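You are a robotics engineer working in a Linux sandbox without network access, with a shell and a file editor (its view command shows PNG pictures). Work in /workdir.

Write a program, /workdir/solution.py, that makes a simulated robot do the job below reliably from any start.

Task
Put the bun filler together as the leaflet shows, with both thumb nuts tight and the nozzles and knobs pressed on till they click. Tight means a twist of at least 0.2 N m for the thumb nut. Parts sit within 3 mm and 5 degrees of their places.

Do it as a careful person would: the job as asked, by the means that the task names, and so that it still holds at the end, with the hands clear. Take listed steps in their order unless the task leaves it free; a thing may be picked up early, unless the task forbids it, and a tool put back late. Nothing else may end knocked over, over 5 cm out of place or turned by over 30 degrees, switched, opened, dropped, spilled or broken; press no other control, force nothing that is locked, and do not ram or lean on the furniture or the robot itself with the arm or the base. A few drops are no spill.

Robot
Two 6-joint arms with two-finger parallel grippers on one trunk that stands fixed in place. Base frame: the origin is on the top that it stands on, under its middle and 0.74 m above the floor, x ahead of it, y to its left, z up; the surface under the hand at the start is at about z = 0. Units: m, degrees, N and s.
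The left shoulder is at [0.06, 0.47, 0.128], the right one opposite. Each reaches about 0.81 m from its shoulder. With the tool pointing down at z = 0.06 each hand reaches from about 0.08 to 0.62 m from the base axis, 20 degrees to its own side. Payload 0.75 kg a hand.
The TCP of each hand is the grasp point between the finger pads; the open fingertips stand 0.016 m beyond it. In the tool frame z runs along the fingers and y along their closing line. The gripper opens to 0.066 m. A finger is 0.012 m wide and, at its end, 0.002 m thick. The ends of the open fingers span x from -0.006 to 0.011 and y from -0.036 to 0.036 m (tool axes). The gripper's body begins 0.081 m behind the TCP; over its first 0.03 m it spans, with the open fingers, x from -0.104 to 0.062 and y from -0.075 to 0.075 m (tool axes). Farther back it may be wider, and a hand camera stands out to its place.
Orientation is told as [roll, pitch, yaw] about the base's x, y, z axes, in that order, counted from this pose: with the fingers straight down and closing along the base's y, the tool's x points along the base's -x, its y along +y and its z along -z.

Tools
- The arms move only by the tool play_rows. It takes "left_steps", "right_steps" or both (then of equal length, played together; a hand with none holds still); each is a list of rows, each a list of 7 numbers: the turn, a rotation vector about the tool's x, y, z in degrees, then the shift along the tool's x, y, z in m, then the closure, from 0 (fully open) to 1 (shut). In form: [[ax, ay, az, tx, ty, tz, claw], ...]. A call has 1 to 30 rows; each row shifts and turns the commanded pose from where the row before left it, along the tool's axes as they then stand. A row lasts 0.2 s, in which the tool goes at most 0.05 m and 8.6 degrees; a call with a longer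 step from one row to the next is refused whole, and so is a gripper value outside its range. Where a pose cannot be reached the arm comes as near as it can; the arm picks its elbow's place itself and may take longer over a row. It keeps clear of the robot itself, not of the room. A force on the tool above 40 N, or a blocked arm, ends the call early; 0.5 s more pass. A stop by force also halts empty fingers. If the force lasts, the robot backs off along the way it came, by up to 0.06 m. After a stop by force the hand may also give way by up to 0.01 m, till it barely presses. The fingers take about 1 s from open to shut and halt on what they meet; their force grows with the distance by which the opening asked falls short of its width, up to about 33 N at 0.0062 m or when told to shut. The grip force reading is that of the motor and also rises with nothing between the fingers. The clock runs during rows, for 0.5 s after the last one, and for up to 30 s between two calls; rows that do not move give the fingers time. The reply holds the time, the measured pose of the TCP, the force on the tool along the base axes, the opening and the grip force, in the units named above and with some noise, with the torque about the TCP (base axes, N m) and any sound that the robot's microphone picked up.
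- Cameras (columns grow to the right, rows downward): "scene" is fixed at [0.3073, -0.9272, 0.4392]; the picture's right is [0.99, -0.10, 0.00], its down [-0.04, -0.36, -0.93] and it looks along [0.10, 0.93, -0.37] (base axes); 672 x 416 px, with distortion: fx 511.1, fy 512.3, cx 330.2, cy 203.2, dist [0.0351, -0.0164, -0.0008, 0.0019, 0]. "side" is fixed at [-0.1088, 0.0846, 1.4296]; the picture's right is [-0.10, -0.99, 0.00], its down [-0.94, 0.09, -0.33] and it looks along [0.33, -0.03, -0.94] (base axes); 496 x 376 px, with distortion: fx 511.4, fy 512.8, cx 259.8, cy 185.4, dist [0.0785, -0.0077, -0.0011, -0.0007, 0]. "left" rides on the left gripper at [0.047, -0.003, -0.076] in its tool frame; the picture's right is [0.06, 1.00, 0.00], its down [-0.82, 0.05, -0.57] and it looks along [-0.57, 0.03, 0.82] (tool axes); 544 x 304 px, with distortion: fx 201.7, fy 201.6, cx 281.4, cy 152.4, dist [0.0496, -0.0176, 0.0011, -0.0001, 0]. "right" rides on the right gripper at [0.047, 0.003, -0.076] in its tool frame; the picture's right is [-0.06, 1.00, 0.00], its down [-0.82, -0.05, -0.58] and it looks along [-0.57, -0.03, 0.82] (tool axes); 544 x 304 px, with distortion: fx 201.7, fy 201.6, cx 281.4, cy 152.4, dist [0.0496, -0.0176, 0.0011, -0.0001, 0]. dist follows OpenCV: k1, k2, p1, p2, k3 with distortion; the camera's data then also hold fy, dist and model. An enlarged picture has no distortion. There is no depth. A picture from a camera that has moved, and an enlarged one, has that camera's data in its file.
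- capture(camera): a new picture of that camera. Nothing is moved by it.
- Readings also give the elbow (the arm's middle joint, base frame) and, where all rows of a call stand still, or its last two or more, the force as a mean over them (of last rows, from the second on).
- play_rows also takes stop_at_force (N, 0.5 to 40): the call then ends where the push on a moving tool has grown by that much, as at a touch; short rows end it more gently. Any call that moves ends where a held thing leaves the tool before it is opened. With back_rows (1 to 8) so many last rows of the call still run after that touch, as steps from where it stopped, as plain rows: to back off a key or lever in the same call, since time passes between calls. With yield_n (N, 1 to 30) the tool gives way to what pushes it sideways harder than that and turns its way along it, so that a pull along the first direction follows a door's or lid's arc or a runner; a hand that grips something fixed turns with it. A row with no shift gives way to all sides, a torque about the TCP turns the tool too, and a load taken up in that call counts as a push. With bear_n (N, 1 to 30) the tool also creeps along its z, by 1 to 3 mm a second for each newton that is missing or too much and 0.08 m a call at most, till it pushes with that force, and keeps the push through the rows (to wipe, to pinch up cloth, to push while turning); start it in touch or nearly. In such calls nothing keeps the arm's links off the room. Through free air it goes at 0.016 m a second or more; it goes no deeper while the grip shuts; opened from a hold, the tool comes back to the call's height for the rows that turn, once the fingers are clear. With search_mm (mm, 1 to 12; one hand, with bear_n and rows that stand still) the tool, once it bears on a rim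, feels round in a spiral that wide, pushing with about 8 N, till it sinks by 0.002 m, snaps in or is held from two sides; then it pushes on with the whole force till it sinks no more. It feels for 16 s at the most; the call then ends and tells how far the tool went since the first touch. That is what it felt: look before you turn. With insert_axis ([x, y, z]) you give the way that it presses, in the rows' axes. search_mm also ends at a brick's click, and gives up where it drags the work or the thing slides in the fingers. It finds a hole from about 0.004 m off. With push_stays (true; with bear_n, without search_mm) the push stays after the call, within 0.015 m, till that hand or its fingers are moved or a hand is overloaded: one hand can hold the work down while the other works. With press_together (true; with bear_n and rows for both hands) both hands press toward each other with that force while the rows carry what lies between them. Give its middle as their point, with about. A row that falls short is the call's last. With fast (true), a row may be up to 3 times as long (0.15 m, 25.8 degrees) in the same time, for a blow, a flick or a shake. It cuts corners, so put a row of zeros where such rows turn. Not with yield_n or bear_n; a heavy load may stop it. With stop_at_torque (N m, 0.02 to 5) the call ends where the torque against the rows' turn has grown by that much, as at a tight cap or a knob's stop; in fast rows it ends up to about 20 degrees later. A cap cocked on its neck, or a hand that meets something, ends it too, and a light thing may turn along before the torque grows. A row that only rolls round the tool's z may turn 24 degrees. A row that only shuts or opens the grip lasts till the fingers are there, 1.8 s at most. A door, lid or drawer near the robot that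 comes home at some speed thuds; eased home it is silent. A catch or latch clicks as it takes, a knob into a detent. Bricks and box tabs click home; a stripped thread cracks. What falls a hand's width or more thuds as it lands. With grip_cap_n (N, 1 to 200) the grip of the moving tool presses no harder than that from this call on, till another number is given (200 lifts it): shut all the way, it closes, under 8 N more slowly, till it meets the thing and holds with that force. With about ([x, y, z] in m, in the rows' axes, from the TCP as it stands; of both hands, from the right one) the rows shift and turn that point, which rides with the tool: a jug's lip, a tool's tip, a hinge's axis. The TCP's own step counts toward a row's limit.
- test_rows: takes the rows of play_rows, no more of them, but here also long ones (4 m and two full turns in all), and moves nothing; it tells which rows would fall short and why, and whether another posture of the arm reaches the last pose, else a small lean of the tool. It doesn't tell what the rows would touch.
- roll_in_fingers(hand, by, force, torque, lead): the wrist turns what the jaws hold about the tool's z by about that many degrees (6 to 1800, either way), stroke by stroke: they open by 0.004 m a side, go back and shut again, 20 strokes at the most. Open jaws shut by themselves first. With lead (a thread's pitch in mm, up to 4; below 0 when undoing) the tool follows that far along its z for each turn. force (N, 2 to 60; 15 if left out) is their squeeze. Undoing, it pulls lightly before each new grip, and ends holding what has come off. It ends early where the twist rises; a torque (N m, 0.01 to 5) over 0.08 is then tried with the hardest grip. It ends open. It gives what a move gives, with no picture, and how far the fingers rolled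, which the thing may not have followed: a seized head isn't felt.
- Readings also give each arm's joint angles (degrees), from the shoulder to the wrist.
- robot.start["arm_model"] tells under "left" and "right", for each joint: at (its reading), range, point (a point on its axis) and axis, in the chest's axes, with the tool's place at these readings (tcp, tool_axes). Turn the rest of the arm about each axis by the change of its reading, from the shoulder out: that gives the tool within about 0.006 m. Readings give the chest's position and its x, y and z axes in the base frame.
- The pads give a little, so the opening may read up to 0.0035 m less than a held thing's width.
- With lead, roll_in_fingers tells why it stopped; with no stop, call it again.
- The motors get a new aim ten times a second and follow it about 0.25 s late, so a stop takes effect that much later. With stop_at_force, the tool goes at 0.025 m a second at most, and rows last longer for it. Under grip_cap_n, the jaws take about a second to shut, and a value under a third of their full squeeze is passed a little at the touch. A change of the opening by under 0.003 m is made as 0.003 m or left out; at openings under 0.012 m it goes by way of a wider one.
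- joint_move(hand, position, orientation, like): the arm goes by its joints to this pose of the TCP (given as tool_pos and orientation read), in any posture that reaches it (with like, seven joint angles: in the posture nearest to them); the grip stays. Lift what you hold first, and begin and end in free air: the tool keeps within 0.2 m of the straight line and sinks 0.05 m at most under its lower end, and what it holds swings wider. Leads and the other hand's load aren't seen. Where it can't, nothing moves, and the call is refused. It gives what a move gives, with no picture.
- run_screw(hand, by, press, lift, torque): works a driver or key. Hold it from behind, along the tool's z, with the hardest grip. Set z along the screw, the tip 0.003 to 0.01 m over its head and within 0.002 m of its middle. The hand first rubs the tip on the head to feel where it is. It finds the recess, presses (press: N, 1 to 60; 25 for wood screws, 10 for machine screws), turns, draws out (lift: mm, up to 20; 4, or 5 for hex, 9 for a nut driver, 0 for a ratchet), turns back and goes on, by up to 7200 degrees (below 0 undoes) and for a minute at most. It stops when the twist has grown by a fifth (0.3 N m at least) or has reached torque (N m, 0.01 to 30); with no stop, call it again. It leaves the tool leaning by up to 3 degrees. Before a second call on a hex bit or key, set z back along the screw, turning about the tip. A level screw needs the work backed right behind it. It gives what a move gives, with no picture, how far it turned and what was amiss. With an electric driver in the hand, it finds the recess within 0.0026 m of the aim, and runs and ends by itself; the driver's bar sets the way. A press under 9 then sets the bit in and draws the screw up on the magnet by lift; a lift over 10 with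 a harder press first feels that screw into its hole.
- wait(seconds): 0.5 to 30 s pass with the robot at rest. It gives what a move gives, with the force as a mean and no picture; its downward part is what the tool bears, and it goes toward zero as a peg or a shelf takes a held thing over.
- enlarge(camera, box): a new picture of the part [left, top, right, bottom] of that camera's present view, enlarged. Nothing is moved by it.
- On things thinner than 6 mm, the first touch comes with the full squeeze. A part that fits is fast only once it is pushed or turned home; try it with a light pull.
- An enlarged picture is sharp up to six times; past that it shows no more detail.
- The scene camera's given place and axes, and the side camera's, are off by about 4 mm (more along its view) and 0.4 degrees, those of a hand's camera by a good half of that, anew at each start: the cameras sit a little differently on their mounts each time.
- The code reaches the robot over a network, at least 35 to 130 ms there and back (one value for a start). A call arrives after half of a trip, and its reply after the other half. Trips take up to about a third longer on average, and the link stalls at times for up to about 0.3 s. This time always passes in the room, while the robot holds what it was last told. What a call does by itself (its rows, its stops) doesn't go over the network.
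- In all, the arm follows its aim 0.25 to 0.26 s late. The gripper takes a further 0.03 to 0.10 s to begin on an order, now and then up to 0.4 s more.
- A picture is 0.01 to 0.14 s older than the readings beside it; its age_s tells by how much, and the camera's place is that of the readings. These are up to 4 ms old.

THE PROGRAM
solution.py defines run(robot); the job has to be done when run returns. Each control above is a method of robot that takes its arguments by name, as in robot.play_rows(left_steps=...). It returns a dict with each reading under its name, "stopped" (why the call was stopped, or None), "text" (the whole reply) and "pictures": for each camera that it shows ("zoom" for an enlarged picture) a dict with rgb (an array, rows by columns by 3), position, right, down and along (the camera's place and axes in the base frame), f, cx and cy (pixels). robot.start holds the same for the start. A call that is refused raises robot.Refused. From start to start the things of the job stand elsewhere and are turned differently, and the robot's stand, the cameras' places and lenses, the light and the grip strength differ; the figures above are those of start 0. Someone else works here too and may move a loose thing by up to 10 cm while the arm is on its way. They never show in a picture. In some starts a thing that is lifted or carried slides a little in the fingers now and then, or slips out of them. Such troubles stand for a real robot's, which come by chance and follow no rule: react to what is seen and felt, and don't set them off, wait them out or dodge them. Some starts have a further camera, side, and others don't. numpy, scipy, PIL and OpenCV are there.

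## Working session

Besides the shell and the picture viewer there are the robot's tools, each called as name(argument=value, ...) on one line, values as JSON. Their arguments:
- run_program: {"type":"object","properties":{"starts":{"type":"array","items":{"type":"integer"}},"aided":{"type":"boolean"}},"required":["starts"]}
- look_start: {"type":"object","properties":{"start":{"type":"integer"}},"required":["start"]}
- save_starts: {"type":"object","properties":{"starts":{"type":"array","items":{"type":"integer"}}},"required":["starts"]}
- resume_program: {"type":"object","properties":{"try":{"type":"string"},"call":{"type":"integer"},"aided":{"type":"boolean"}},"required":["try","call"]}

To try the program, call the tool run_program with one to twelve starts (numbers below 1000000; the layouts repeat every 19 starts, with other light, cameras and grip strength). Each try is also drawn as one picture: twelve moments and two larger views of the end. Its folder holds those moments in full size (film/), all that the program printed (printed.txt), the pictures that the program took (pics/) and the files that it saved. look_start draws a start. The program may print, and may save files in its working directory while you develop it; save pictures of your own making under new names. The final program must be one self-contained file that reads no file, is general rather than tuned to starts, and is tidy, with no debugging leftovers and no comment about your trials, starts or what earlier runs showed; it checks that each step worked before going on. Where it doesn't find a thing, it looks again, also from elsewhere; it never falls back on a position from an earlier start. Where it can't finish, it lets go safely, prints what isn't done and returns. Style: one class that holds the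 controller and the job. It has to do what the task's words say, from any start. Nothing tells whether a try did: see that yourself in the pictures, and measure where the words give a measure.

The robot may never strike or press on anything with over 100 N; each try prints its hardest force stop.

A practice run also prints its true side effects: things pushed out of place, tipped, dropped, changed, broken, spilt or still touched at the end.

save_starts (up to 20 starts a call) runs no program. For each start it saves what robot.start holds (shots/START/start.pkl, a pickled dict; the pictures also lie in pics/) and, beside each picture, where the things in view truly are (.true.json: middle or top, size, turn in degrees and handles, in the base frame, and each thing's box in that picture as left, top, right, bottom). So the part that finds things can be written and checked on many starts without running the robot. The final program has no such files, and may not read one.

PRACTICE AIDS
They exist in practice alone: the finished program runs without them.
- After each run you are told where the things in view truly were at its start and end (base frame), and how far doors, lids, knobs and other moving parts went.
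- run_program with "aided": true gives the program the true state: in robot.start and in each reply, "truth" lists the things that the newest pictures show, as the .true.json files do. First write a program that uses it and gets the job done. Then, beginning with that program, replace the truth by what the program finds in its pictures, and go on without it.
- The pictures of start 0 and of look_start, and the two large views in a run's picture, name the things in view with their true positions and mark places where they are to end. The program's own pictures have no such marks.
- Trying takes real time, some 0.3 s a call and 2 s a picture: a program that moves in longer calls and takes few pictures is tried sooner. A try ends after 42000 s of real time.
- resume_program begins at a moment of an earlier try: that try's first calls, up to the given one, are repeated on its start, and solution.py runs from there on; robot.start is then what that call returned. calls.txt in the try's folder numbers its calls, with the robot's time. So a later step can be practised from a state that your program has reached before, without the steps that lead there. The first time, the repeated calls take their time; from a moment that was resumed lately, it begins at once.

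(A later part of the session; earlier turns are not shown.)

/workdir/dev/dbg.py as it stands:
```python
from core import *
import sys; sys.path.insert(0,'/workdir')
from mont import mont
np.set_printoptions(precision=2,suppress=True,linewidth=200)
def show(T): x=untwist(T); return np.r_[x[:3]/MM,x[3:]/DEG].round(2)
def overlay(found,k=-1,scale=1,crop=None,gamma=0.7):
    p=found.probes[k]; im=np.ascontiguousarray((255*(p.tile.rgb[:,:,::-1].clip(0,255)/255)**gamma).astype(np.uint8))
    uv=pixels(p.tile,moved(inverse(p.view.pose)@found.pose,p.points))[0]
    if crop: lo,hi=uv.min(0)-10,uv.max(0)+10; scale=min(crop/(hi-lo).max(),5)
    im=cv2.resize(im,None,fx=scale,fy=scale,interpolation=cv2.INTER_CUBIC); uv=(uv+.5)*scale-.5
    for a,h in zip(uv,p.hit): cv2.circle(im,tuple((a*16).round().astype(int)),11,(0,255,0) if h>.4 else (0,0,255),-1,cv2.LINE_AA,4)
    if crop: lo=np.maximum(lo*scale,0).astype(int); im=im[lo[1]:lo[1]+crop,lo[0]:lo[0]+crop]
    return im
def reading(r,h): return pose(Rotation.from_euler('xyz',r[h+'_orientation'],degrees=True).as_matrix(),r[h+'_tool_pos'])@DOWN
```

```bash
cd /workdir && cat src/a_geometry.py
```

```text
"""Puts the bun filler together with two arms and their hand cameras.

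Every part is a geometric model whose outline is fitted to the edges in a picture.  The filler's
base is the calibration target for the arms, and each part is lined up with its seat by measuring
both of them in the same picture.  Lengths are in metres unless a table says millimetres.
"""
import re
from types import SimpleNamespace as Record

import cv2
import numpy as np
from scipy.ndimage import distance_transform_edt
from scipy.sparse.csgraph import dijkstra
from scipy.spatial import ConvexHull
from scipy.spatial.transform import Rotation

MM = 0.001
DEG = np.pi / 180
X, Y, Z = range(3)
HANDS = ("left", "right")


# ---------------------------------------------------------------- poses (4 x 4, may be stacked)

def pose(axes=np.eye(3), place=(0, 0, 0)):
    axes, place = np.asarray(axes, float), np.asarray(place, float)
    T = np.zeros(np.broadcast_shapes(axes.shape[:-2], place.shape[:-1]) + (4, 4))
    T[..., :3, :3], T[..., :3, 3], T[..., 3, 3] = axes, place, 1
    return T


def shift(x, y, z):
    return pose(place=np.stack(np.broadcast_arrays(x, y, z), -1))


def spin(axis, angle):
    i, j = (axis + 1) % 3, (axis + 2) % 3
    T = np.tile(np.eye(4), np.shape(angle) + (1, 1))
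    T[..., i, i] = T[..., j, j] = np.cos(angle)
    T[..., j, i], T[..., i, j] = np.sin(angle), -np.sin(angle)
    return T


def inverse(T):
    axes = np.swapaxes(T[..., :3, :3], -1, -2)
    return pose(axes, -(axes @ T[..., :3, 3:])[..., 0])


def moved(T, points):
    return points @ np.swapaxes(T[..., :3, :3], -1, -2) + T[..., None, :3, 3]


def twist(x):
    """The pose of a shift and a rotation vector."""
    x = np.asarray(x, float)
    return pose(Rotation.from_rotvec(x[..., 3:]).as_matrix(), x[..., :3])


def untwist(T):
    return np.concatenate([T[..., :3, 3], Rotation.from_matrix(T[..., :3, :3]).as_rotvec()], -1)


def adjoint(T):
    """Carries a small twist from the frame T into the frame that T is given in."""
    axes = T[:3, :3]
    return np.block([[axes, np.cross(T[:3, 3], axes.T).T], [np.zeros((3, 3)), axes]])


def doubt(millimetres, degrees, frame=np.eye(4)):
    """Covariance of a pose that is uncertain by so much along and about the axes of frame."""
    root = adjoint(frame) * np.r_[np.ones(3) * millimetres * MM, np.ones(3) * degrees * DEG]
    return root @ root.T


def length(v):
    return np.linalg.norm(v, axis=-1)


def unit(v):
    return v / np.maximum(length(v), 1e-12)[..., None]


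def heading(T):
    return np.arctan2(T[Y, X], T[X, X])


def lift(height):
    return shift(0, 0, height)


def on_table(T):
    return shift(*T[:2, 3], 0) @ spin(Z, heading(T))


def grid(low, high, step):
    """Points on the table between two corners."""
    x, y = np.meshgrid(*(np.arange(a, b, step) for a, b in zip(low, high)))
    return np.c_[x.ravel(), y.ravel(), 0 * x.ravel()]


# ---------------------------------------------------------------- the arms

SHOULDER = {"left": np.array([0.06, 0.47, 0.128]), "right": np.array([0.06, -0.47, 0.128])}
UPPER_ARM, FOREARM, HAND_LENGTH, ELBOW_BEND = 0.30585, 0.3, 0.1997, 11.227 * DEG
JOINT_LOW = np.array([-150, -95, 22, -110, 12, -168]) * DEG
JOINT_HIGH = np.array([150, 66, 168, 110, 121, 168]) * DEG
JOINT_STIFFNESS = np.array([130, 265, 227, 50, 45, 15])
DOWN = spin(Y, np.pi)


def arm_frames(hand, q):
    """The elbow, the wrist and the tool at these joint angles."""
    q = np.moveaxis(np.asarray(q), -1, 0)
    elbow = (pose(place=SHOULDER[hand]) @ spin(Z, q[0]) @ spin(Y, q[1] + ELBOW_BEND)
             @ shift(0, 0, UPPER_ARM) @ spin(Y, q[2] - ELBOW_BEND))
    wrist = elbow @ shift(0, 0, FOREARM) @ spin(Z, q[3]) @ spin(Y, q[4])
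    return elbow, wrist, wrist @ spin(Z, q[5]) @ shift(0, 0, HAND_LENGTH)


def tool_at(hand, q):
    return arm_frames(hand, q)[2]


def joints_for(hand, T):
    """Joint angles for a tool pose; out of reach, those of the stretched arm."""
    w = T[..., :3, 3] - T[..., :3, Z] * HAND_LENGTH - SHOULDER[hand]
    waist = np.arctan2(w[..., Y], w[..., X])
    cosine = ((w * w).sum(-1) - UPPER_ARM ** 2 - FOREARM ** 2) / (2 * UPPER_ARM * FOREARM)
    bend = np.arccos(np.clip(cosine, -1, 1))
    lean = (np.arctan2(length(w[..., :2]), w[..., Z])
            - np.arctan2(FOREARM * np.sin(bend), UPPER_ARM + FOREARM * np.cos(bend)))
    M = spin(Y, -lean - bend) @ spin(Z, -waist) @ T
    return np.stack([waist, lean - ELBOW_BEND, bend + ELBOW_BEND,
                     np.arctan2(M[..., Y, Z], M[..., X, Z]), np.arccos(np.clip(M[..., Z, Z], -1, 1)),
                     np.arctan2(M[..., Z, Y], -M[..., Z, X])], -1)


def joint_room(q):
    """How far the tightest joint is from the end of its usable range."""
    return np.minimum(q - JOINT_LOW, JOINT_HIGH - q).min(-1)


def joint_travel(change):
    """About how far, in metres, a change of the joint angles moves the arm."""
    return (np.abs(change) * (0.6, 0.6, 0.4, 0.2, 0.2, 0.1)).max(-1)


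def stretch(q):
    """A cost for a nearly straight elbow, with which the tool is hard to place."""
    return (np.maximum(62 - q[..., 2] / DEG, 0) / 18) ** 2


def joint_lag(hand, q, direction):
    """How far gravity and friction leave each joint from its command after it moved that way."""
    wrist = arm_frames(hand, q)[1]
    reach = length(wrist[..., :2, 3] - SHOULDER[hand][:2])[..., None]
    sag = np.array([0, 0, 0.15, 0, 0, 0]) + reach * np.array([0, 2.1, 0, 0, 0, 0])
    friction = np.array([0.09, 0.3, 0.36, 0.15, 0.22, 0.13]) + reach * np.array([0, 1.65, 0, 0, 0, 0])
    return (sag - friction * direction) * DEG


def joint_give(hand, q, point):
    """How far each joint's command has to run ahead for the tool's point to push down with 1 N."""
    heights = tool_at(hand, q + 1e-4 * np.eye(7, 6))[:, Z] @ np.r_[point, 1]
    return (heights[6] - heights[:6]) / 1e-4 / JOINT_STIFFNESS


# ---------------------------------------------------------------- shapes
#
# A shape has edges(eye) -> points, tangents, normals and weights of the edges that show from the
# eye; hides(eye, points); distance(points); and skin, points spread over its surface.

def solid(skin, **methods):
    box = np.stack(np.meshgrid(*np.c_[skin.min(0), skin.max(0)]), -1).reshape(-1, 3)
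    return Record(skin=skin, box=box, **methods)


def lathe(profile, at=(0, 0, 0), step=1.5):
    """A body of revolution; profile is (radius, height) in mm, up its outside and back down."""
    at, rz, step = np.array(at) * MM, np.array(profile, float) * MM, step * MM
    run = np.diff(rz, axis=0)
    size = length(run)
    normal = np.c_[run[:, 1], -run[:, 0]] / size[:, None]
    closed = np.allclose(rz[0], rz[-1])
    radius, low, high = rz[:, 0].max(), rz[:, 1].min(), rz[:, 1].max()

    def circle(r, z, count):
        angle = (np.arange(count) + 0.37) * 2 * np.pi / count
        return np.c_[r * np.cos(angle), r * np.sin(angle), np.full(count, z)]

    rims = []
    for i, (r, z) in enumerate(rz[:-1] if closed else rz):
        a, b = (i - 1) % len(run) if closed else max(i - 1, 0), min(i, len(run) - 1)
        if r > 0:
            count = int(np.clip(2 * np.pi * r / step, 16, 90))
            sharp = min(size[a], size[b]) > 1.6 * MM and (a == b or normal[a] @ normal[b] < 0.9)
            convex = a != b and normal[a, 0] * normal[b, 1] > normal[a, 1] * normal[b, 0]
            rims.append((circle(r, z, count), np.cross((0, 0, 1), circle(1, 0, count)),
                         circle(*normal[a], count), circle(*normal[b], count),
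                         np.full(count, 0.6 * sharp), np.full(count, 1.0 * convex)))
    rim, tangent, before, after, crease, ridge = map(np.concatenate, zip(*rims))
    walls = np.flatnonzero((normal[:, 0] > 0.2) & (size > 2 * MM))
    side = np.concatenate([np.linspace(0, 1, n, endpoint=False) + 0.5 / n + i
                           for i in walls for n in [int(np.clip(size[i] / step, 2, 30))]])
    side_normal = normal[side.astype(int)]
    side = rz[side.astype(int)] + run[side.astype(int)] * (side % 1)[:, None]
    drums = np.array([(rz[i:i + 2, 0].max(), rz[i:i + 2, 1].mean(), run[i, 1] / 2)
                      for i in np.flatnonzero(run[:, 1] > 1.1 * MM)])

    def edges(eye):
        eye = eye - at
        one, other = ((eye - rim) * before).sum(1) > 0, ((eye - rim) * after).sum(1) > 0
        found = [(rim, tangent, unit(before + after), np.where(one & other, crease, ridge * (one | other)))]
        (r, z), (nr, nz) = side.T, side_normal.T
        cosine = (r - nz * (eye[Z] - z) / nr) / (length(eye[:2]) + 1e-9)
        for sign in (1, -1):
            angle = np.arctan2(eye[Y], eye[X]) + sign * np.arccos(np.clip(cosine, -1, 1))
            c, s = np.cos(angle), np.sin(angle)
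            found.append((np.c_[r * c, r * s, z], np.c_[-nz * c, -nz * s, nr],
                          np.c_[nr * c, nr * s, nz], 1.0 * (np.abs(cosine) < 1)))
        points, *rest = map(np.concatenate, zip(*found))
        return points + at, *rest

    def hides(eye, points):
        rays, eye = points - eye, eye - at
        middle = np.array([0, 0, (low + high) / 2]) - eye
        nearest = rays * np.clip(rays @ middle / (rays * rays).sum(1), 0, 1)[:, None]
        hidden = length(nearest - middle) < np.hypot(radius, (high - low) / 2) + MM
        rays = rays[hidden]
        (r0, z0), dr, dz = rz[:-1].T, run[:, 0], np.where(run[:, 1] == 0, 1e-6, run[:, 1])
        m0, m1 = r0 * dz + dr * (eye[Z] - z0), dr * rays[:, 2:]
        a = dz ** 2 * (rays[:, :2] ** 2).sum(1)[:, None] - m1 * m1 + 1e-30
        b = dz ** 2 * (rays[:, :2] @ eye[:2])[:, None] - m0 * m1
        square = b * b - a * (dz ** 2 * (eye[:2] @ eye[:2]) - m0 * m0)
        t = (np.sqrt(np.maximum(square, 0)) * np.array([-1, 1])[:, None, None] - b) / a
        u = (eye[Z] + t * rays[:, 2:] - z0) / dz
        hidden[hidden] = ((square >= 0) & (t > 0) & (t < 1) & (u >= 0) & (u <= 1)).any((0, 2))
        return hidden

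    def distance(points):
        out = length(points[..., :2] - at[:2])[..., None] - drums[:, 0]
        up = np.abs(points[..., 2:] - at[Z] - drums[:, 1]) - drums[:, 2]
        outside = np.hypot(np.maximum(out, 0), np.maximum(up, 0))
        return (outside + np.minimum(np.maximum(out, up), 0)).min(-1)

    pitch = 3 * step
    skin = [circle(r, z, max(int(2 * np.pi * r / pitch), 6)) for i in range(len(run))
            for n in [int(size[i] / pitch) + 1] for r, z in rz[i] + run[i] * (np.arange(n)[:, None] + 0.5) / n]
    return solid(np.vstack(skin) + at, edges=edges, hides=hides, distance=distance)


def slab(size, at=(0, 0, 0), holes=(), step=2.5, rounding=0):
    """A box standing on at, with upright holes (x, radius) along its middle; all in mm."""
    half, holes, rounding = np.array(size) * MM / 2, np.array(holes).reshape(-1, 2) * MM, rounding * MM
    middle, axes = np.array(at) * MM + (0, 0, half[Z]), np.eye(3)
    lines = []
    for i, j, k in ((X, Y, Z), (Y, Z, X), (Z, X, Y)):
        count = int(np.clip(size[i] / step, 2, 90))
        along = axes[i] * half[i] * (2 * np.arange(count)[:, None] + 1 - count) / count
        for a in (axes[j], -axes[j]):
            for b in (axes[k], -axes[k]):
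                lines.append(np.broadcast_arrays(along + (a + b) * half, axes[i], a, b))
    for x, r in holes:
        angle = np.linspace(0, 2 * np.pi, int(np.clip(4 * r / MM, 16, 60)), endpoint=False)
        out = np.c_[np.cos(angle), np.sin(angle), 0 * angle]
        for b in (axes[Z], -axes[Z]):
            lines.append(np.broadcast_arrays(r * out + b * half + (x, 0, 0), np.cross(b, out), -out, b))
    rim, tangent, before, after = map(np.concatenate, zip(*lines))
    rim = rim + middle

    def edges(eye):
        one, other = ((eye - rim) * before).sum(1), ((eye - rim) * after).sum(1)
        both = (one > 0) & (other > 0)
        grazing = np.abs(other)[:, None] * before + np.abs(one)[:, None] * after
        normal = unit(np.where(both[:, None], before + after, grazing))
        weight = np.where(both, 0.12 if rounding else 0.4, (one > 0) | (other > 0))
        return rim + rounding * (normal - before - after), tangent, normal, weight

    def hides(eye, points):
        rays, eye, core = points - eye + 1e-12, eye - middle, half - rounding / 3
        a, b = (-core - eye) / rays, (core - eye) / rays
        enter, leave = np.minimum(a, b).max(1), np.minimum(np.maximum(a, b).min(1), 1)
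        hidden = (enter < leave) & (leave > 0)
        for x, r in holes:
            hidden &= np.any([length(eye[:2] + t[:, None] * rays[:, :2] - (x, 0)) > r for t in (enter, leave)], 0)
        return hidden

    def distance(points):
        out = np.abs(points - middle) - half
        return length(np.maximum(out, 0)) + np.minimum(out.max(-1), 0)

    grid = [np.linspace(-h, h, int(h / step / MM / 1.5) + 2) for h in half]
    skin = np.stack(np.meshgrid(*grid), -1).reshape(-1, 3)
    keep = np.isclose(np.abs(skin), half).any(1)
    for x, r in holes:
        keep &= length(skin[:, :2] - (x, 0)) > r
    return solid(skin[keep] + middle, edges=edges, hides=hides, distance=distance)


def hull(corners, margin=1.0):
    """A convex body (mm) that only hides things and takes up room."""
    corners = np.array(corners, float) * MM
    body = ConvexHull(corners)
    planes = np.unique(body.equations.round(6), axis=0)
    normal, offset = planes[:, :3], planes[:, 3]

    def hides(eye, points):
        slope, gap = (points - eye) @ normal.T + 1e-12, margin * MM - offset - normal @ eye
        enter = np.where(slope < 0, gap / slope, 0).max(1)
        return enter < np.where(slope > 0, gap / slope, 1).min(1).clip(max=1)

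    def distance(points):
        return (points @ normal.T + offset).max(-1)

    weights = np.array([(i, j, 12 - i - j) for i in range(13) for j in range(13 - i)]) / 12
    cloud = np.vstack([corners[body.vertices], (weights @ corners[body.simplices]).reshape(-1, 3)])
    skin = []
    while len(cloud):
        skin.append(cloud[0])
        cloud = cloud[length(cloud - cloud[0]) > 3 * MM + 0.14 * length(cloud[0])]
    return solid(np.array(skin), hides=hides, distance=distance)


def placed(shape, T):
    """A shape as one of several that are fitted to a picture together."""
    back, axes = inverse(T), T[:3, :3].T

    def edges(eye):
        points, tangents, normals, weights = shape.edges(moved(back, eye[None])[0])
        return moved(T, points), tangents @ axes, normals @ axes, weights

    def hides(eye, points):
        return shape.hides(moved(back, eye[None])[0], moved(back, points))

    return Record(edges=edges, hides=hides)


def wires(*lines):
    """Straight edges (mm) that always show."""
    ends = np.array(lines) * MM
    run = ends[:, 1] - ends[:, 0]
    points = (ends[:, 0] + run * np.linspace(0.1, 0.9, 14)[:, None, None]).reshape(-1, 3)
    found = points, np.tile(unit(run), (14, 1)), 0 * points, np.ones(len(points))
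    return Record(edges=lambda eye: found, hides=lambda eye, points: np.zeros(len(points), bool))
```

```bash
cd /workdir && cat dev/harness.py && cat dev/ed.py && cat sm lg tx && ls dev runs 2>/dev/null | head -120
```

```text
"""Practice harness: logging, overlays, checkpoints."""
import sys,os,pickle,time,copy,traceback
import core
from dbg import *
class Tap:
    def __init__(s,robot): s._r=robot; s.n=0; s.start=robot.start; s.Refused=robot.Refused; s.t=robot.start.get('time_s',0); s.f=open('log.txt','a',buffering=1); s.texts=open('texts.txt','a',buffering=1); s.truth=robot.start.get('truth')
    def __getattr__(s,k):
        fn=getattr(s._r,k)
        def call(**a):
            r=fn(**a); s.n+=1; s.t=r.get('time_s',s.t); s.truth=r.get('truth') or s.truth
            if k!='enlarge':
                s.texts.write(f'--- {s.n} {k} {({x:(y if not x.endswith("steps") else len(y)) for x,y in a.items()})}\n{r["text"]}\n')
                if r['stopped']: s.log('STOP',r['stopped'][:110])
                x=[l for l in r['text'].split('\n') if l and not l.startswith(('left','right','chest','time','stop'))]
                if x: s.log('TEXT',x,[k for k in r if 'sound' in k or 'heard' in k])
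            return r
        return call
    def log(s,*a): s.f.write(f'[{s.n} {s.t:.0f}s] '+' '.join(f'{x:.2f}' if isinstance(x,float) else str(x) for x in a)+'\n')
class P(pickle.Pickler):
    def persistent_id(s,o):
        if isinstance(o,Record) and getattr(o,'name',None) in KINDS and KINDS[o.name] is o: return o.name
class U(pickle.Unpickler):
    def persistent_load(s,n): return KINDS[n]
def dump(o,f): P(open(f,'wb')).dump(o)
def load(f): return U(open(f,'rb')).load()
def checkpoint(job,name):
    st={k:v for k,v in vars(job).items() if k not in('robot',) and not callable(v)}
    dump(dict(st=st,n=job.robot.n,pics=job.robot.start['pictures'],t=job.robot.t),f'ck_{name}.pkl'); job.robot.log('checkpoint',name)
def restore(cls,tap,path,back=0):
    d=load(path); job=cls.__new__(cls); vars(job).update(oriented=True,seat_empty=True,mishaps=[]); vars(job).update(d['st']); job.robot=tap; job.reply=d['st'].get('reply',tap.start); tap.start=dict(tap.start,pictures=d['pics']); tap.n=d['n']-back; return job
def snap(job,name,im):
    os.makedirs('dbg',exist_ok=True); cv2.imwrite(f'dbg/{job.robot.n:04d}_{name}.jpg',im,[cv2.IMWRITE_JPEG_QUALITY,88])
def slim(view):
    return Record(camera=view.camera,pose=view.pose,fingers=[T for _,T in view.bodies],pics=[t.pic for t in view.tiles])
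def fat(v):
    return Record(camera=v.camera,pose=v.pose,bodies=[([FINGER],T) for T in v.fingers],tiles=[_tile_of(dict(p,rgb=cv2.imread(p['rgb'])[:,:,::-1]) if isinstance(p['rgb'],str) else p) for p in v.pics])
_tile=core.tile_of
def _tile_of(p,w=None):
    w=p['white'] if w is None else w; t=_tile(p,w); t.pic=dict(p,white=w); return t
core.tile_of=_tile_of
import functools,inspect
class Traced(BunFillerAssembler):
    """Logs what the job does."""
    snaps=True
    def log(s,*a): s.robot.log(*a)
    def trace(s):
        s.__dict__.setdefault('moves',[]); s.__dict__.setdefault('views',[]); f0=core.__dict__.setdefault('_fit0',core.fit); s0=core.__dict__.setdefault('_seek0',core.seek); depth=[0]
        def note(f,guess,tag,view,shapes,a,k):
            fr=sys._getframe(2); who=fr.f_code.co_name
            if who=='examine': who=fr.f_back.f_code.co_name
            if who not in SNAP: return
            s.log('    ',who,tag,f'q{f.quality:.2f} e{f.extent:.0f}',show(inverse(guess)@f.pose).round(1))
            if s.snaps and f.probes: snap(s,who+'_'+tag,overlay(f))
        def fit(view,shapes,guess,*a,**k):
            f=f0(view,shapes,guess,*a,**k)
            if not depth[0]: note(f,guess,'fit',view,shapes,a,k)
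            return f
        def seek(view,shapes,guess,*a,**k):
            depth[0]+=1
            try: f=s0(view,shapes,guess,*a,**k)
            finally: depth[0]-=1
            note(f,guess,'seek',view,shapes,a,k); return f
        core.fit,core.seek=fit,seek
        def pr(*a):
            s.log('PRINT',*a); print(*a)
        core.print=pr
    def drive(s,hand,path,speed=1.0,free=True,**o):
        a=s.arms[hand]; r=dict(h=hand,q0=s.joints(hand),goal=np.array(path[-1]),d0=a.direction.copy(),drift=a.drift.copy(),droop=a.droop[1],free=free,t0=s.robot.t,tip=s.tip(hand),held=a.held.kind.name if a.held else None,off=a.offset.copy())
        ok=super().drive(hand,path,speed,free,**o)
        r.update(q=s.joints(hand),d=a.direction.copy(),cmd=a.command.copy(),t=s.robot.t,ok=ok); s.moves.append(r); return ok
    def where(s,hand,seat): return (show(inverse(seat)@s.held_pose(hand))[:3].round(1) if s.arms[hand].held else None),'F',s.reply[hand+'_force']
    def settle(s,hand,target,*a,**k):
        n=s.robot.n; ok=super().settle(hand,target,*a,**k); s.log('   settle',ok,s.robot.n-n,((s.tool(hand)-target)[:3]@np.r_[s.tip(hand),1]/MM).round(1)); return ok
    def sink(s,hand,seat,*a,**k):
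        s._seat=seat; ok=super().sink(hand,seat,*a,**k); s.log('  SINK',ok,*s.where(hand,seat)); return ok
    def stir(s,hand,*a,**k):
        s.log('   stir from',*s.where(hand,s._seat)); return super().stir(hand,*a,**k)
    def bear(s,hand,target,force):
        super().bear(hand,target,force); s.log('   bear',force,((s.tool(hand)-target)[:3]@np.r_[s.tip(hand),1]/MM).round(1),*s.where(hand,s._seat),s.opening(hand)/MM)
    def press(s,hand,target,force):
        s._pt=target; s._pl=[]
        try: super().press(hand,target,force)
        finally: s._pt=None
        s.log('  PRESS',force,s.clicked,' '.join(s._pl))
    def follow(s,hand,postures,push=0,**o):
        ok=super().follow(hand,postures,push,**o)
        if getattr(s,'_pt',None) is not None: s._pl.append('%.0f:%.1f,%.1f,%.1f/%.0f'%(push,*(s.miss(hand,s._pt)/MM),s.reply[hand+'_force'][2]))
        return ok
    def insert(s,hand,step):
        if step.finish!='set': checkpoint(s,'pre%d'%[x is step for x in STEPS].index(True))
        return super().insert(hand,step)
    def plan(s,thing,step):
        t=time.process_time(); m=super().plan(thing,step); tl=lambda T:int(round(np.arctan2(-T[2,0],-T[2,2])/DEG))
        s.log('PLAN',thing.kind.name,(thing.pose[:3,3]/MM).round(),None if m is None else f'{m.hand} {tl(m.take)}/{tl(m.put)} cost {m.cost:.1f} to {"seat" if m.place is None else (m.place[:3,3]/MM).round()}',f'{time.process_time()-t:.0f}s'); return m
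    def measure_hold(s,hand,view=None):
        super().measure_hold(hand,view); a=s.arms[hand]
        s.log('   hold',(a.hold@lift(a.held.kind.grip))[:3,3].round(4)/MM,'axis',(np.arcsin(a.hold[:2,2])/DEG).round(1),'w',s.opening(hand)/MM)
    def spot(s,view):
        s.views.append(dict(view=slim(view),known=list(s.things),close=[],base=s.base,leaflet=s.leaflet)); t=time.process_time(); n=len(s.things); super().spot(view)
        s.log('SPOT',view.camera,(view.pose[:3,3]/MM).round(),f'{time.process_time()-t:.0f}s',len(s.views[-1]['close']),'looks',[x.kind.name for x in s.things[n:]])
        snap(s,'wide',view.tiles[0].pic['rgb'][:,:,::-1])
    def identify(s,camera,rivals):
        s._ex=[]; rivals=list(rivals); n=len(s.things); ex=s.examine
        def examine(view,kind,T,*a):
            f=ex(view,kind,T,*a); s._ex.append((view,kind,T,f)); return f
        s.examine=examine
        try: super().identify(camera,rivals)
        finally: del s.examine
        ok=len(s.things)>n
        s.views[-1]['close'].append(dict(view=slim(s._ex[0][0]),rivals=rivals,ok=ok,res=[(k.name,T,f.quality,f.extent,f.pose) for v,k,T,f in s._ex]))
        v,k,T,f=max(s._ex,key=lambda e:e[3].quality); s._ex=None
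        if f.probes:
            im=overlay(f); cv2.putText(im,f'{ok} {k.name} {T[2,2]:.1f} q{f.quality:.2f} s{max(g.score for g in rivals):.2f}',(5,25),0,.8,(0,255,255),2); snap(s,'id',im)
    def placement(s,hand,thing,step):
        e=super().placement(hand,thing,step); s.log('PLACED',thing.kind.name,show(e).round(1),'clicked',s.clicked,s.truth(s.base@step.seat@lift(thing.kind.height/2))); return e
    def truth(s,T):
        try:
            tr=s.robot.truth
            if not tr: return ''
            if isinstance(tr,dict): tr=tr['things']
            b=min(tr,key=lambda t:length(np.array(t['centre'])-T[:3,3]))
            return f"truth {b['name']} {((np.array(b['centre'])-T[:3,3])/MM).round()} tilt {b.get('tilt')}" if length(np.array(b['centre'])-T[:3,3])<.03 else ''
        except Exception as e: return repr(e)+str(s.robot.truth)[:200]
    def rolling_grasp(s,*a):
        t=time.process_time(); h,T,st=r=super().rolling_grasp(*a); s._home=T
        s.log('STROKES',h+'%.0f'%(st/DEG),'tilt%.0f,%.0f/e%.0f'%(T[2,0]/DEG,T[2,1]/DEG,joints_for(h,T)[2]/DEG),'%.0fs'%(time.process_time()-t)); return r
    def wrist_torque(s,hand):
        t=super().wrist_torque(hand); q=s.joints(hand)[5]
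        if s.opening(hand)<.031: s._w=t,q,(((s.tool(hand)-s._home)@lift(.012))[:3,3]/MM).round(1)
        else:
            s._k+=1
            if s._k%6==1 or t-s._w[0]>.1: s.log('   turn',s._k,s._w[2],'twist',float(t-s._w[0]),'windup',float((q-s._w[1])/DEG))
        return t
    def tighten(s,*a):
        s._k=0; ok=super().tighten(*a); s.log('SCREWED',ok,s._k); return ok
    def pick_up(s,m):
        s.log('PICK',m.thing.kind.name,m.hand,(m.thing.pose[:3,3]/MM).round(),'cost',float(m.cost),'slant',float(m.take[2,1]/DEG),'lean',float(np.arctan2(-m.take[2,0],-m.take[2,2])/DEG)); super().pick_up(m)
    def set_aside(s,h):
        super().set_aside(h); s.log('ASIDE',(s.arms[h].move.place[:3,3]/MM).round())
    def search(s,*a,**k):
        super().search(*a,**k); s.log('MISSING',[k.name for k in s.missing()])
    def carry_out(s,step):
        i=[x is step for x in STEPS].index(True); s.log('STEP',i,step.kind.name); s._seat=s.base@step.seat; super().carry_out(step); checkpoint(s,i)
    def go(s,first=None,last=len(STEPS)):
        s.trace()
        try:
            if first is None:
                if not s.persist(s.get_bearings): return
                s.log('base',show(s.base),'leaflet',None if s.leaflet is None else show(s.leaflet)); checkpoint(s,'bearings')
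            if first in (None,'search'):
                if not s.persist(s.search): return
                for t in s.things: s.log('  thing',t.kind.name,(middle_of(t.kind,t.pose)/MM).round(),t.pose[:3,2].round(2),s.truth(t.pose@lift(t.kind.height/2)))
                s.log('leaflet',show(s.leaflet)); checkpoint(s,'search'); first='room'
            if first=='room':
                s.persist(s.make_room); checkpoint(s,'room'); first=0
            for i in range(first,last):
                if not s.persist(s.carry_out,STEPS[i]): s.log('FAILED',i); print('FAILED',i); break
            else: s.log('DONE',last)
            s.persist(s.park)
        except Exception: s.log(traceback.format_exc()); print(traceback.format_exc())
        checkpoint(s,'end')
def again(robot,run,name,first,last=len(STEPS),cls=Traced):
    import glob
    restore(cls,Tap(robot),glob.glob(f'/workdir/runs/{run}*/ck_{name}.pkl')[0]).go(first,last)
SNAP=('locate','measure_hold','measure_seat','measure_filler','placement')
def sub(p,a,b,n=1):
    p='/workdir/src/'+[f for f in __import__('os').listdir('/workdir/src') if f.startswith(p+'_')][0] if len(p)==1 else p
    s=open(p).read(); assert s.count(a)>=1,(p,a); assert n!=1 or s.count(a)==1,(p,a,s.count(a)); open(p,'w').write(s.replace(a,b))
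#!/bin/bash
# sm RUN START : compact summary of a traced run
./lg $1 $2 | awk '
/STEP/{t=$2; sub(/\]/,"",t); printf "\n%s %s %s:", t, $4, $5}
/PLAN/{p=$0; sub(/.*\] /,"",p); sub(/ [0-9]+s$/,"",p)}
/ locate /{if(lp!=p){x=p; sub(/ cost/,"",x); sub(/ to seat/,"",x); printf " <%s>", x; lp=p}}
/SINK False/{printf " stuck%s", $7}
/ bear /{b++}
/PRESS/{printf " press(%s,%s)", $4, $5}
/settle False/{printf " ~"}
/STROKES/{printf " strokes%s%s",$4,$5}
/SCREWED/{printf " screwed(%s,%s)", $4, $5}
/STOP/{ if ($0 ~ /torque/) printf " T"; else {x=$0; sub(/.*\): /,"",x); printf " STOP[%s]", substr(x,1,40)}}
/heard/{x=$0; sub(/.*heard: /,"",x); sub(/'"'"'.*/,"",x); printf " *%s*", x}
/PLACED/{x=$0; sub(/.*PLACED [a-z ]*/,"",x); sub(/clicked (True|False)/,"",x); sub(/truth [a-z ]*/,"",x); printf " =%s", x}
/PRINT/{x=$0; sub(/.*PRINT /,"",x); printf " !!%s", x}
/MISSING/{printf " %s %s", $2, substr($0,index($0,"MISSING"))}
/ base /{print}
/DONE|FAILED|Error/{printf "\n%s", $0}
END{print ""}'
#!/bin/bash
# lg RUN [START]
d=$(ls -d /workdir/runs/$1_start${2:-*} | head -1); cat $d/log.txt | tr -s ' ' | sed 's/\[ /[/g; s/ \]/]/g'
#!/bin/bash
# tx RUN START FROM TO HAND : compact readings
d=$(ls -d /workdir/runs/$1_start$2 | head -1)
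awk -v a=$3 -v b=$4 -v h=$5 '/^--- /{n=$2; p=(n>=a&&n<=b); if(p){s=$0; sub(/play_rows /,"",s); gsub(/['"'"'{}]|_steps/,"",s); printf "\n%s",s}; next} p&&$0~"^"h"_(tool_pos|force|torque|gripper_width|gripper_force|joint angles)"{s=$0; sub(/^[a-z]*_/,"",s); sub(/^[a-z_ ]*: /,"",s); gsub(/ /,"",s); printf " %s",s} p&&/^stopped|^heard|out of reach/{printf " !%s",substr($0,1,70)} END{print ""}' $d/texts.txt
dev:
__pycache__
base_fit.pkl
base_fit2.pkl
base_p.pkl
bundle.py
bundle2.py
core.py
dbg.py
ed.py
exp1.py
exp2.py
exp3.py
exp4.py
exp5.py
harness.py
kin.py
leaflets.pkl
obs.pkl
obs2.pkl
plot.py
rd.py
shapes0.py
shapes1.py
simple.py
t1.py
t10.py
t11.py
t12.py
t13.py
t14.py
t15.py
t16.py
t17.py
t18.py
t19.py
t2.py
t20.py
t21.py
t22.py
t23.py
t24.py
t25.py
t26.py
t27.py
t28.py
t3.py
t30.py
t31.py
t32.py
t33.py
t34.py
t35.py
t36.py
t37.py
t38.py
t39.py
t4.py
t40.py
t41.py
t42.py
t43.py
t44.py
t45.py
t46.py
t47.py
t48.py
t49.py
t5.py
t50.py
t51.py
t52.py
t53.py
t54.py
t55.py
t6.py
t7.py
t8.py
t9.py
traced_solution.py
vis.py
x1.py
x2.py

runs:
002_start1
003_start0
004_start0
005_start0
005_start21
006_start0
006_start19
006_start3
007_start0
008_start0
008_start3
009_start0
009_start11
009_start2
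009_start4
010_start0
011_start0
012_start0
013_start0
014_start0
015_start0
016_start0
017_start0
018_start0
019_start0
020_start0
021_start0
022_start0
023_start0
024_start0
025_start0
026_start0
027_start0
028_start0
029_start0
```

```bash
cd /workdir && cat src/e_looking.py src/f_searching.py
```

```text
    # ------------------------------------------------------------ looking

    def enlarge(self, camera, box):
        return self.robot.enlarge(camera=camera, box=[int(round(edge)) for edge in box])["pictures"]["zoom"]

    def look(self, camera, focus=None, wide=True):
        """A view with a tile of the whole picture and one that just holds the focus points."""
        lens = self.robot.start["pictures"][camera]
        size = np.array(lens["rgb"].shape[1::-1])
        boxes = [(0, 0, *size)] if wide else []
        if focus is not None:
            seen = moved(inverse(self.camera(camera)), focus)
            uv = seen[:, :2] / np.maximum(seen[:, 2:], 0.02) * lens["f"] + (lens["cx"], lens["cy"])
            half = np.clip((uv.max(0) - uv.min(0)) / 2 + 14, (60, 40), size / 2)
            middle = np.clip((uv.max(0) + uv.min(0)) / 2, half, size - half)
            boxes.append((*(middle - half), *(middle + half)))
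        tiles = [tile_of(self.enlarge(camera, box), white_of(lens)) for box in boxes]
        fingers = [([FINGER], self.tool(hand) @ T) for hand in HANDS for T in finger_poses(self.opening(hand))]
        return Record(camera=camera, pose=self.camera(camera), tiles=tiles, bodies=fingers)

    def camera(self, camera):
        if camera in HANDS:
            return self.tool(camera) @ self.arms[camera].mount
        return camera_pose(self.robot.start["pictures"][camera])

    def viewpoints(self, hand, point, distance, tilts=(-20, 0, 15, 30), margin=0.035):
        """Clear postures from which the hand's camera sees the point, just past the fingertips."""
        tilt, turn = (a.ravel() * DEG for a in np.meshgrid(tilts, np.arange(0, 360, 15)))
        sight = self.arms[hand].mount[:3, 3] + distance * np.array([-0.27, 0, 0.96])
        q = joints_for(hand, shift(*point) @ spin(Z, turn) @ spin(Y, -tilt) @ DOWN @ shift(*-sight))
        q = q[(joint_room(q) > 4 * DEG) & (self.misgiving(hand, q) < 3)]
        q = q[self.clearance(hand, q, hand_points(FULL_OPENING)) > margin]
        return q[tool_at(hand, q)[:, Z, 3] > 0.125]

    # ------------------------------------------------------------ calibrating

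    def measure_mount(self, hand):
        """Places the hand's camera by where it sees the open fingertips."""
        arm, tool = self.arms[hand], self.tool(hand)
        view = self.look(hand, moved(tool, OPEN_FINGERTIPS[0].edges(None)[0]))
        view.bodies = []
        found = seek(view, OPEN_FINGERTIPS, tool, doubt(4, 0.2))
        if found.quality > 0.7:
            arm.mount = inverse(found.pose) @ view.pose
        return found.quality > 0.7

    def find_standing(self, views, shapes, stance, corners, turns):
        """The place on the table that most of the views agree on for a big body, or None."""
        votes = []
        for view in views:
            fits = []
            for _, T in sweep(view, shapes, spin(Z, turns) @ stance, grid(*corners, 0.01), 4)[:4]:
                eye = doubt(5, 3 if view.camera in HANDS else 0.4, inverse(T) @ view.pose)
                fits.append(seek(view, shapes, T, eye + doubt((8, 8, 0.1), (0.05, 0.05, 3), inverse(stance))))
            found = max(fits, key=lambda f: f.quality * np.sqrt(f.extent))
            votes.append((found.quality * np.sqrt(found.extent), found.pose @ inverse(stance), found.quality))

        def support(T):
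            gaps = [untwist(inverse(T) @ other) for _, other, _ in votes]
            return sum(vote[0] for vote, gap in zip(votes, gaps) if length(gap[:2]) < 0.05 and abs(gap[5]) < 0.2)

        _, T, quality = max(votes, key=lambda vote: support(vote[1]))
        return on_table(T) if quality > 0.25 else None

    def measure_leaflet(self, view):
        """Corrects the leaflet's place by a calibrated view, if that shows enough of it."""
        spread = doubt((10, 20, 0.5), (0.2, 0.2, 1.5), inverse(LEAFLET_LEAN))
        found = seek(view, LEAFLET_BOARD, self.leaflet @ LEAFLET_LEAN, spread, [(BASE, self.base)])
        if found.quality > 0.7 and found.extent > 25:
            self.leaflet = on_table(found.pose @ inverse(LEAFLET_LEAN))

    def calibrate(self):
        """Finds each arm's joint offsets and camera mount, and the base, from views of the base."""
        spread = np.r_[np.tile(np.r_[np.array([1, 0.7, 0.7, 2.5, 2, 2.5]) * DEG, [0.5 * MM] * 3, [0.3 * DEG] * 3], 2),
                       12 * MM, 12 * MM, 3 * DEG]
        state, covariance, sightings = np.zeros(27), np.diag(spread ** 2), []
        base, mounts = self.base, {hand: self.arms[hand].mount for hand in HANDS}

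        def unpack(x, hand):
            own = x[..., 12 * HANDS.index(hand):][..., :12]
            return (own[..., :6], GRIP @ twist(own[..., 6:]) @ inverse(GRIP) @ mounts[hand],
                    base @ shift(x[..., 24], x[..., 25], 0) @ spin(Z, x[..., 26]))

        def misfit(hand, q, seen):
            offset, mount, where = unpack(np.vstack([state, state + 1e-6 * np.eye(27)]), hand)
            miss = untwist(inverse(tool_at(hand, q + offset) @ mount @ seen) @ where)
            return miss[0], (miss[1:] - miss[0]).T / 1e-6

        for hand in HANDS:
            visited = []
            for number in range(12):
                q = self.calibration_posture(hand, number, visited)
                if q is None:
                    continue
                visited.append(q)
                self.travel(hand, tool_at(hand, q))
                view = self.look(hand, moved(self.base, BASE_FEATURES))
                q = joints_for(hand, self.read_pose(hand))
                rates = misfit(hand, q, inverse(view.pose) @ self.base)[1]
                expected = rates @ covariance @ rates.T + doubt(2, 0.5)
                found = seek(view, BASE, self.base, expected, [b for b in self.bodies() if b[0] is not BASE])
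                if found.quality < 0.25 or found.extent < 300:
                    continue
                seen = inverse(view.pose) @ found.pose
                noise = 2 * np.linalg.inv(found.information + np.eye(6)) + doubt(0.4, 0.1, inverse(seen))
                sightings.append((hand, q, seen, np.linalg.inv(noise)))
                for _ in range(5):
                    information, pull = np.diag(spread ** -2), -state / spread ** 2
                    for *sighting, weight in sightings:
                        miss, rates = misfit(*sighting)
                        weight = weight / (1 + (miss @ weight @ miss / 15 if len(sightings) > 2 else 0))
                        information, pull = information + rates.T @ weight @ rates, pull - rates.T @ weight @ miss
                    covariance = np.linalg.inv(information)
                    state = state + covariance @ pull
                for name, arm in self.arms.items():
                    arm.offset, arm.mount, self.base = unpack(state, name)
                if sum(sighting[0] == hand for sighting in sightings) >= 9:
                    break
            if sum(sighting[0] == hand for sighting in sightings) < 4:
                raise RuntimeError(f"the {hand} camera sees too little of the filler's base")

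    def calibration_posture(self, hand, number, visited):
        """A posture that sees the base and is as unlike those visited as can be."""
        aims = moved(self.base, np.array([(0.06, 0, 0.04), (0, 0, 0.05)]))
        distances = ((0.32, 0.28), (0.26, 0.3), (0.17, 0.21, 0.25))[min(number // 2, 2)]
        q = np.vstack([self.viewpoints(hand, aim, distance) for aim in aims for distance in distances])
        if not len(q):
            return None
        weight = np.array([3, 2, 1.5, 1.5, 1.5, 0.6])
        travel = length((q - self.joints(hand)) * weight)
        novelty = np.min([length((q - other) * weight) for other in visited], 0) if visited else 0
        return q[np.argmax(novelty - 0.3 * travel)]

    def get_bearings(self):
        """Finds the base and the leaflet, from other places too if need be, and calibrates the arms."""
        for hand, arm in self.arms.items():
            arm.offset = np.zeros(6)
            self.set_opening(hand, FULL_OPENING)
            self.measure_mount(hand)
        views = [self.look(hand) for hand in HANDS]
        for hand in HANDS:
            self.move_clear(hand, self.home(hand))
        middle = np.array([(x, y, z) for x in (0.2, 0.75) for y in (-0.35, 0.4) for z in (0, 0.2)])
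        views += [self.look(camera, middle, wide=False) for camera in ("scene", "side")
                  if camera in self.robot.start["pictures"]]
        for hand in HANDS * 2:
            base = self.find_standing(views, BASE, np.eye(4), BASE_PLACES, np.arange(0, 360, 6) * DEG)
            leaflet = self.find_standing(views, LEAFLET_BOARD, LEAFLET_LEAN, LEAFLET_PLACES,
                                         np.arange(-30, 31, 3) * DEG)
            if base is not None and leaflet is not None:
                self.base, self.leaflet = base, leaflet
                self.calibrate()
                self.oriented = True
                return
            place = self.random.uniform((0.22, 0.05, 0.27), (0.3, 0.2, 0.31)) * (1, np.sign(SHOULDER[hand][Y]), 1)
            self.travel(hand, shift(*place) @ spin(Y, -10 * DEG) @ DOWN)
            views.append(self.look(hand))
        raise RuntimeError("the filler's base or the leaflet is not to be seen")

    # ------------------------------------------------------------ searching

    def lacks(self, kind):
        """Whether fewer parts of that kind are accounted for than the leaflet needs."""
        return sum(thing.kind is kind for thing in self.things) < sum(step.kind is kind for step in STEPS)

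    def missing(self):
        return [kind for kind in KINDS.values() if self.lacks(kind)]

    def lose(self, thing, where, reason):
        self.things = [other for other in self.things if other is not thing]
        self.last_seen = where[:2, 3]
        raise RuntimeError(f"the {thing.kind.name} {reason}")

    def resting_spots(self, step):
        """Points on the table and on the filler's deck."""
        spots = grid(*TABLE, step)
        on_deck = BASE[0].distance(moved(inverse(self.base), spots + (0, 0, 0.02))) < 0
        spots[on_deck, Z] = DECK * MM
        return spots

    def overlooked(self, hand, q, points):
        """How well, from 0 to 1, the hand's camera sees each point from this posture."""
        tool = tool_at(hand, q)
        camera = tool @ self.arms[hand].mount
        seen, rays = moved(inverse(camera), points), camera[:3, 3] - points
        good = np.clip((0.6 - length(rays)) / 0.22, 0, 1) * np.clip((unit(rays)[:, Z] - 0.5) / 0.25, 0, 1)
        good *= (np.abs(seen[:, :2]) < seen[:, 2:] * (1.15, 0.62)).all(1)
        fingers = [([FINGER], tool @ T) for T in finger_poses(FULL_OPENING)]
        good[good > 0] *= in_sight(camera[:3, 3], points[good > 0], fingers + self.bodies(self.things))
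        return cv2.blur(good[None], (3, 1))[0] * good

    def search(self, looks=18):
        """Looks over the table, first where a part was last seen, until no part is missing."""
        cells = self.resting_spots(0.025) + (0, 0, 0.01)
        cells = cells[self.gaps(cells, self.things) > 5 * MM]
        middle, spread = (np.mean(TABLE, 0), 0.5) if self.last_seen is None else (self.last_seen, 0.11)
        wish = 0.01 + np.exp(-(length(cells[:, :2] - middle) / spread) ** 2)
        aims = grid((0.1, -0.39), (0.65, 0.45), 0.13) + (*self.random.uniform(-0.02, 0.02, 2), 0)
        options = [(hand, q) for hand in HANDS for aim in aims
                   for q in self.viewpoints(hand, aim, 0.3, (-15, 5, 25))[::3]]
        sights = np.array([self.overlooked(hand, q, cells) for hand, q in options])
        for _ in range(looks):
            if not self.missing():
                break
            best = np.argmax(sights @ wish / [8 + np.abs(q - self.joints(hand)).max() for hand, q in options])
            hand, q = options[best]
            wish, sights[best] = wish * (1 - 0.85 * sights[best]), 0
            self.travel(hand, tool_at(hand, q))
            self.set_opening(hand, FULL_OPENING)
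            view = self.look(hand)
            self.measure_leaflet(view)
            self.spot(view)
        self.last_seen = None
        corners = [moved(T, shape.box) for shapes, T in self.bodies() if shapes is not STANDS for shape in shapes]
        self.area = ConvexHull(np.vstack(corners)[:, :2] if self.area is None
                               else np.vstack([np.vstack(corners)[:, :2], self.area.points[self.area.vertices]]))

    def spot(self, view):
        """Takes a closer look at everything in a wide view that may be a missing part."""
        spots = self.resting_spots(0.004)
        rays = view.pose[:3, 3] - spots
        spots = spots[(length(rays) < 0.58) & (unit(rays)[:, Z] > 0.5)]
        colours = {kind.colour for kind in self.missing()}
        options = [guess for kind in KINDS.values() if kind.colour in colours
                   for guess in guesses(view, kind, spots, view.bodies + self.bodies())
                   if guess.score > 0.3 and colour_share(view, kind, guess.pose) > 0.4]
        unlikely = 0.15 if self.last_seen is None else 0.04
        options.sort(key=lambda guess: unlikely * (guess.stance > 0) - guess.score)
        for guess in options[:]:
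            if not self.missing() or guess.score < 0.42 + unlikely * (guess.stance > 0):
                break
            if any(guess is other for other in options) and self.may_stand(view, guess.kind, guess.pose):
                rivals = [other for other in options if length(other.middle - guess.middle) < 0.025]
                options = [other for other in options if length(other.middle - guess.middle) >= 0.025]
                self.identify(view.camera, {(other.kind.name, other.stance): other for other in rivals[::-1]}.values())

    def may_stand(self, view, kind, T):
        """Whether a part at T would be clear of all that is known, and mostly in sight."""
        points = moved(T, kind.skin[::len(kind.skin) // 60 + 1])
        return (np.percentile(self.gaps(points), 15) > -3 * MM and self.gaps(middle_of(kind, T)[None])[0] > 3 * MM
                and in_sight(view.pose[:3, 3], points, view.bodies + self.bodies()).mean() > 0.65)

    def identify(self, camera, rivals):
        """Notes the part that an enlarged picture shows best, if it shows any of the rivals well."""
        rivals = sorted(rivals, key=lambda guess: -guess.score)[:6]
        view = self.look(camera, np.vstack([moved(guess.pose, guess.kind.frame) for guess in rivals]), False)
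        fits = [(guess, self.examine(view, guess.kind, guess.pose, 4, self.bodies())) for guess in rivals]
        guess, found = max(fits, key=lambda o: o[1].quality * o[1].extent ** 0.15 * (0.87 if o[0].stance else 1))
        unlikely = guess.stance > 0 or on_filler(guess.kind, found.pose)
        needed = 0.51 if unlikely else 0.41 if guess.kind.colour == "grey" else 0.46
        if found.quality > needed and self.lacks(guess.kind) and self.may_stand(view, guess.kind, found.pose):
            self.things.append(Record(kind=guess.kind, pose=at_rest(guess.kind, found.pose), state="loose"))

    @staticmethod
    def examine(view, kind, T, millimetres, bodies):
        """Fits a resting part; the quality counts its colour as well as its outline."""
        found = seek(view, kind.shapes, T, table_doubt(kind, T, millimetres), bodies)
        found.quality *= min(colour_share(view, kind, found.pose, bodies) / 0.65, 1)
        return found
```

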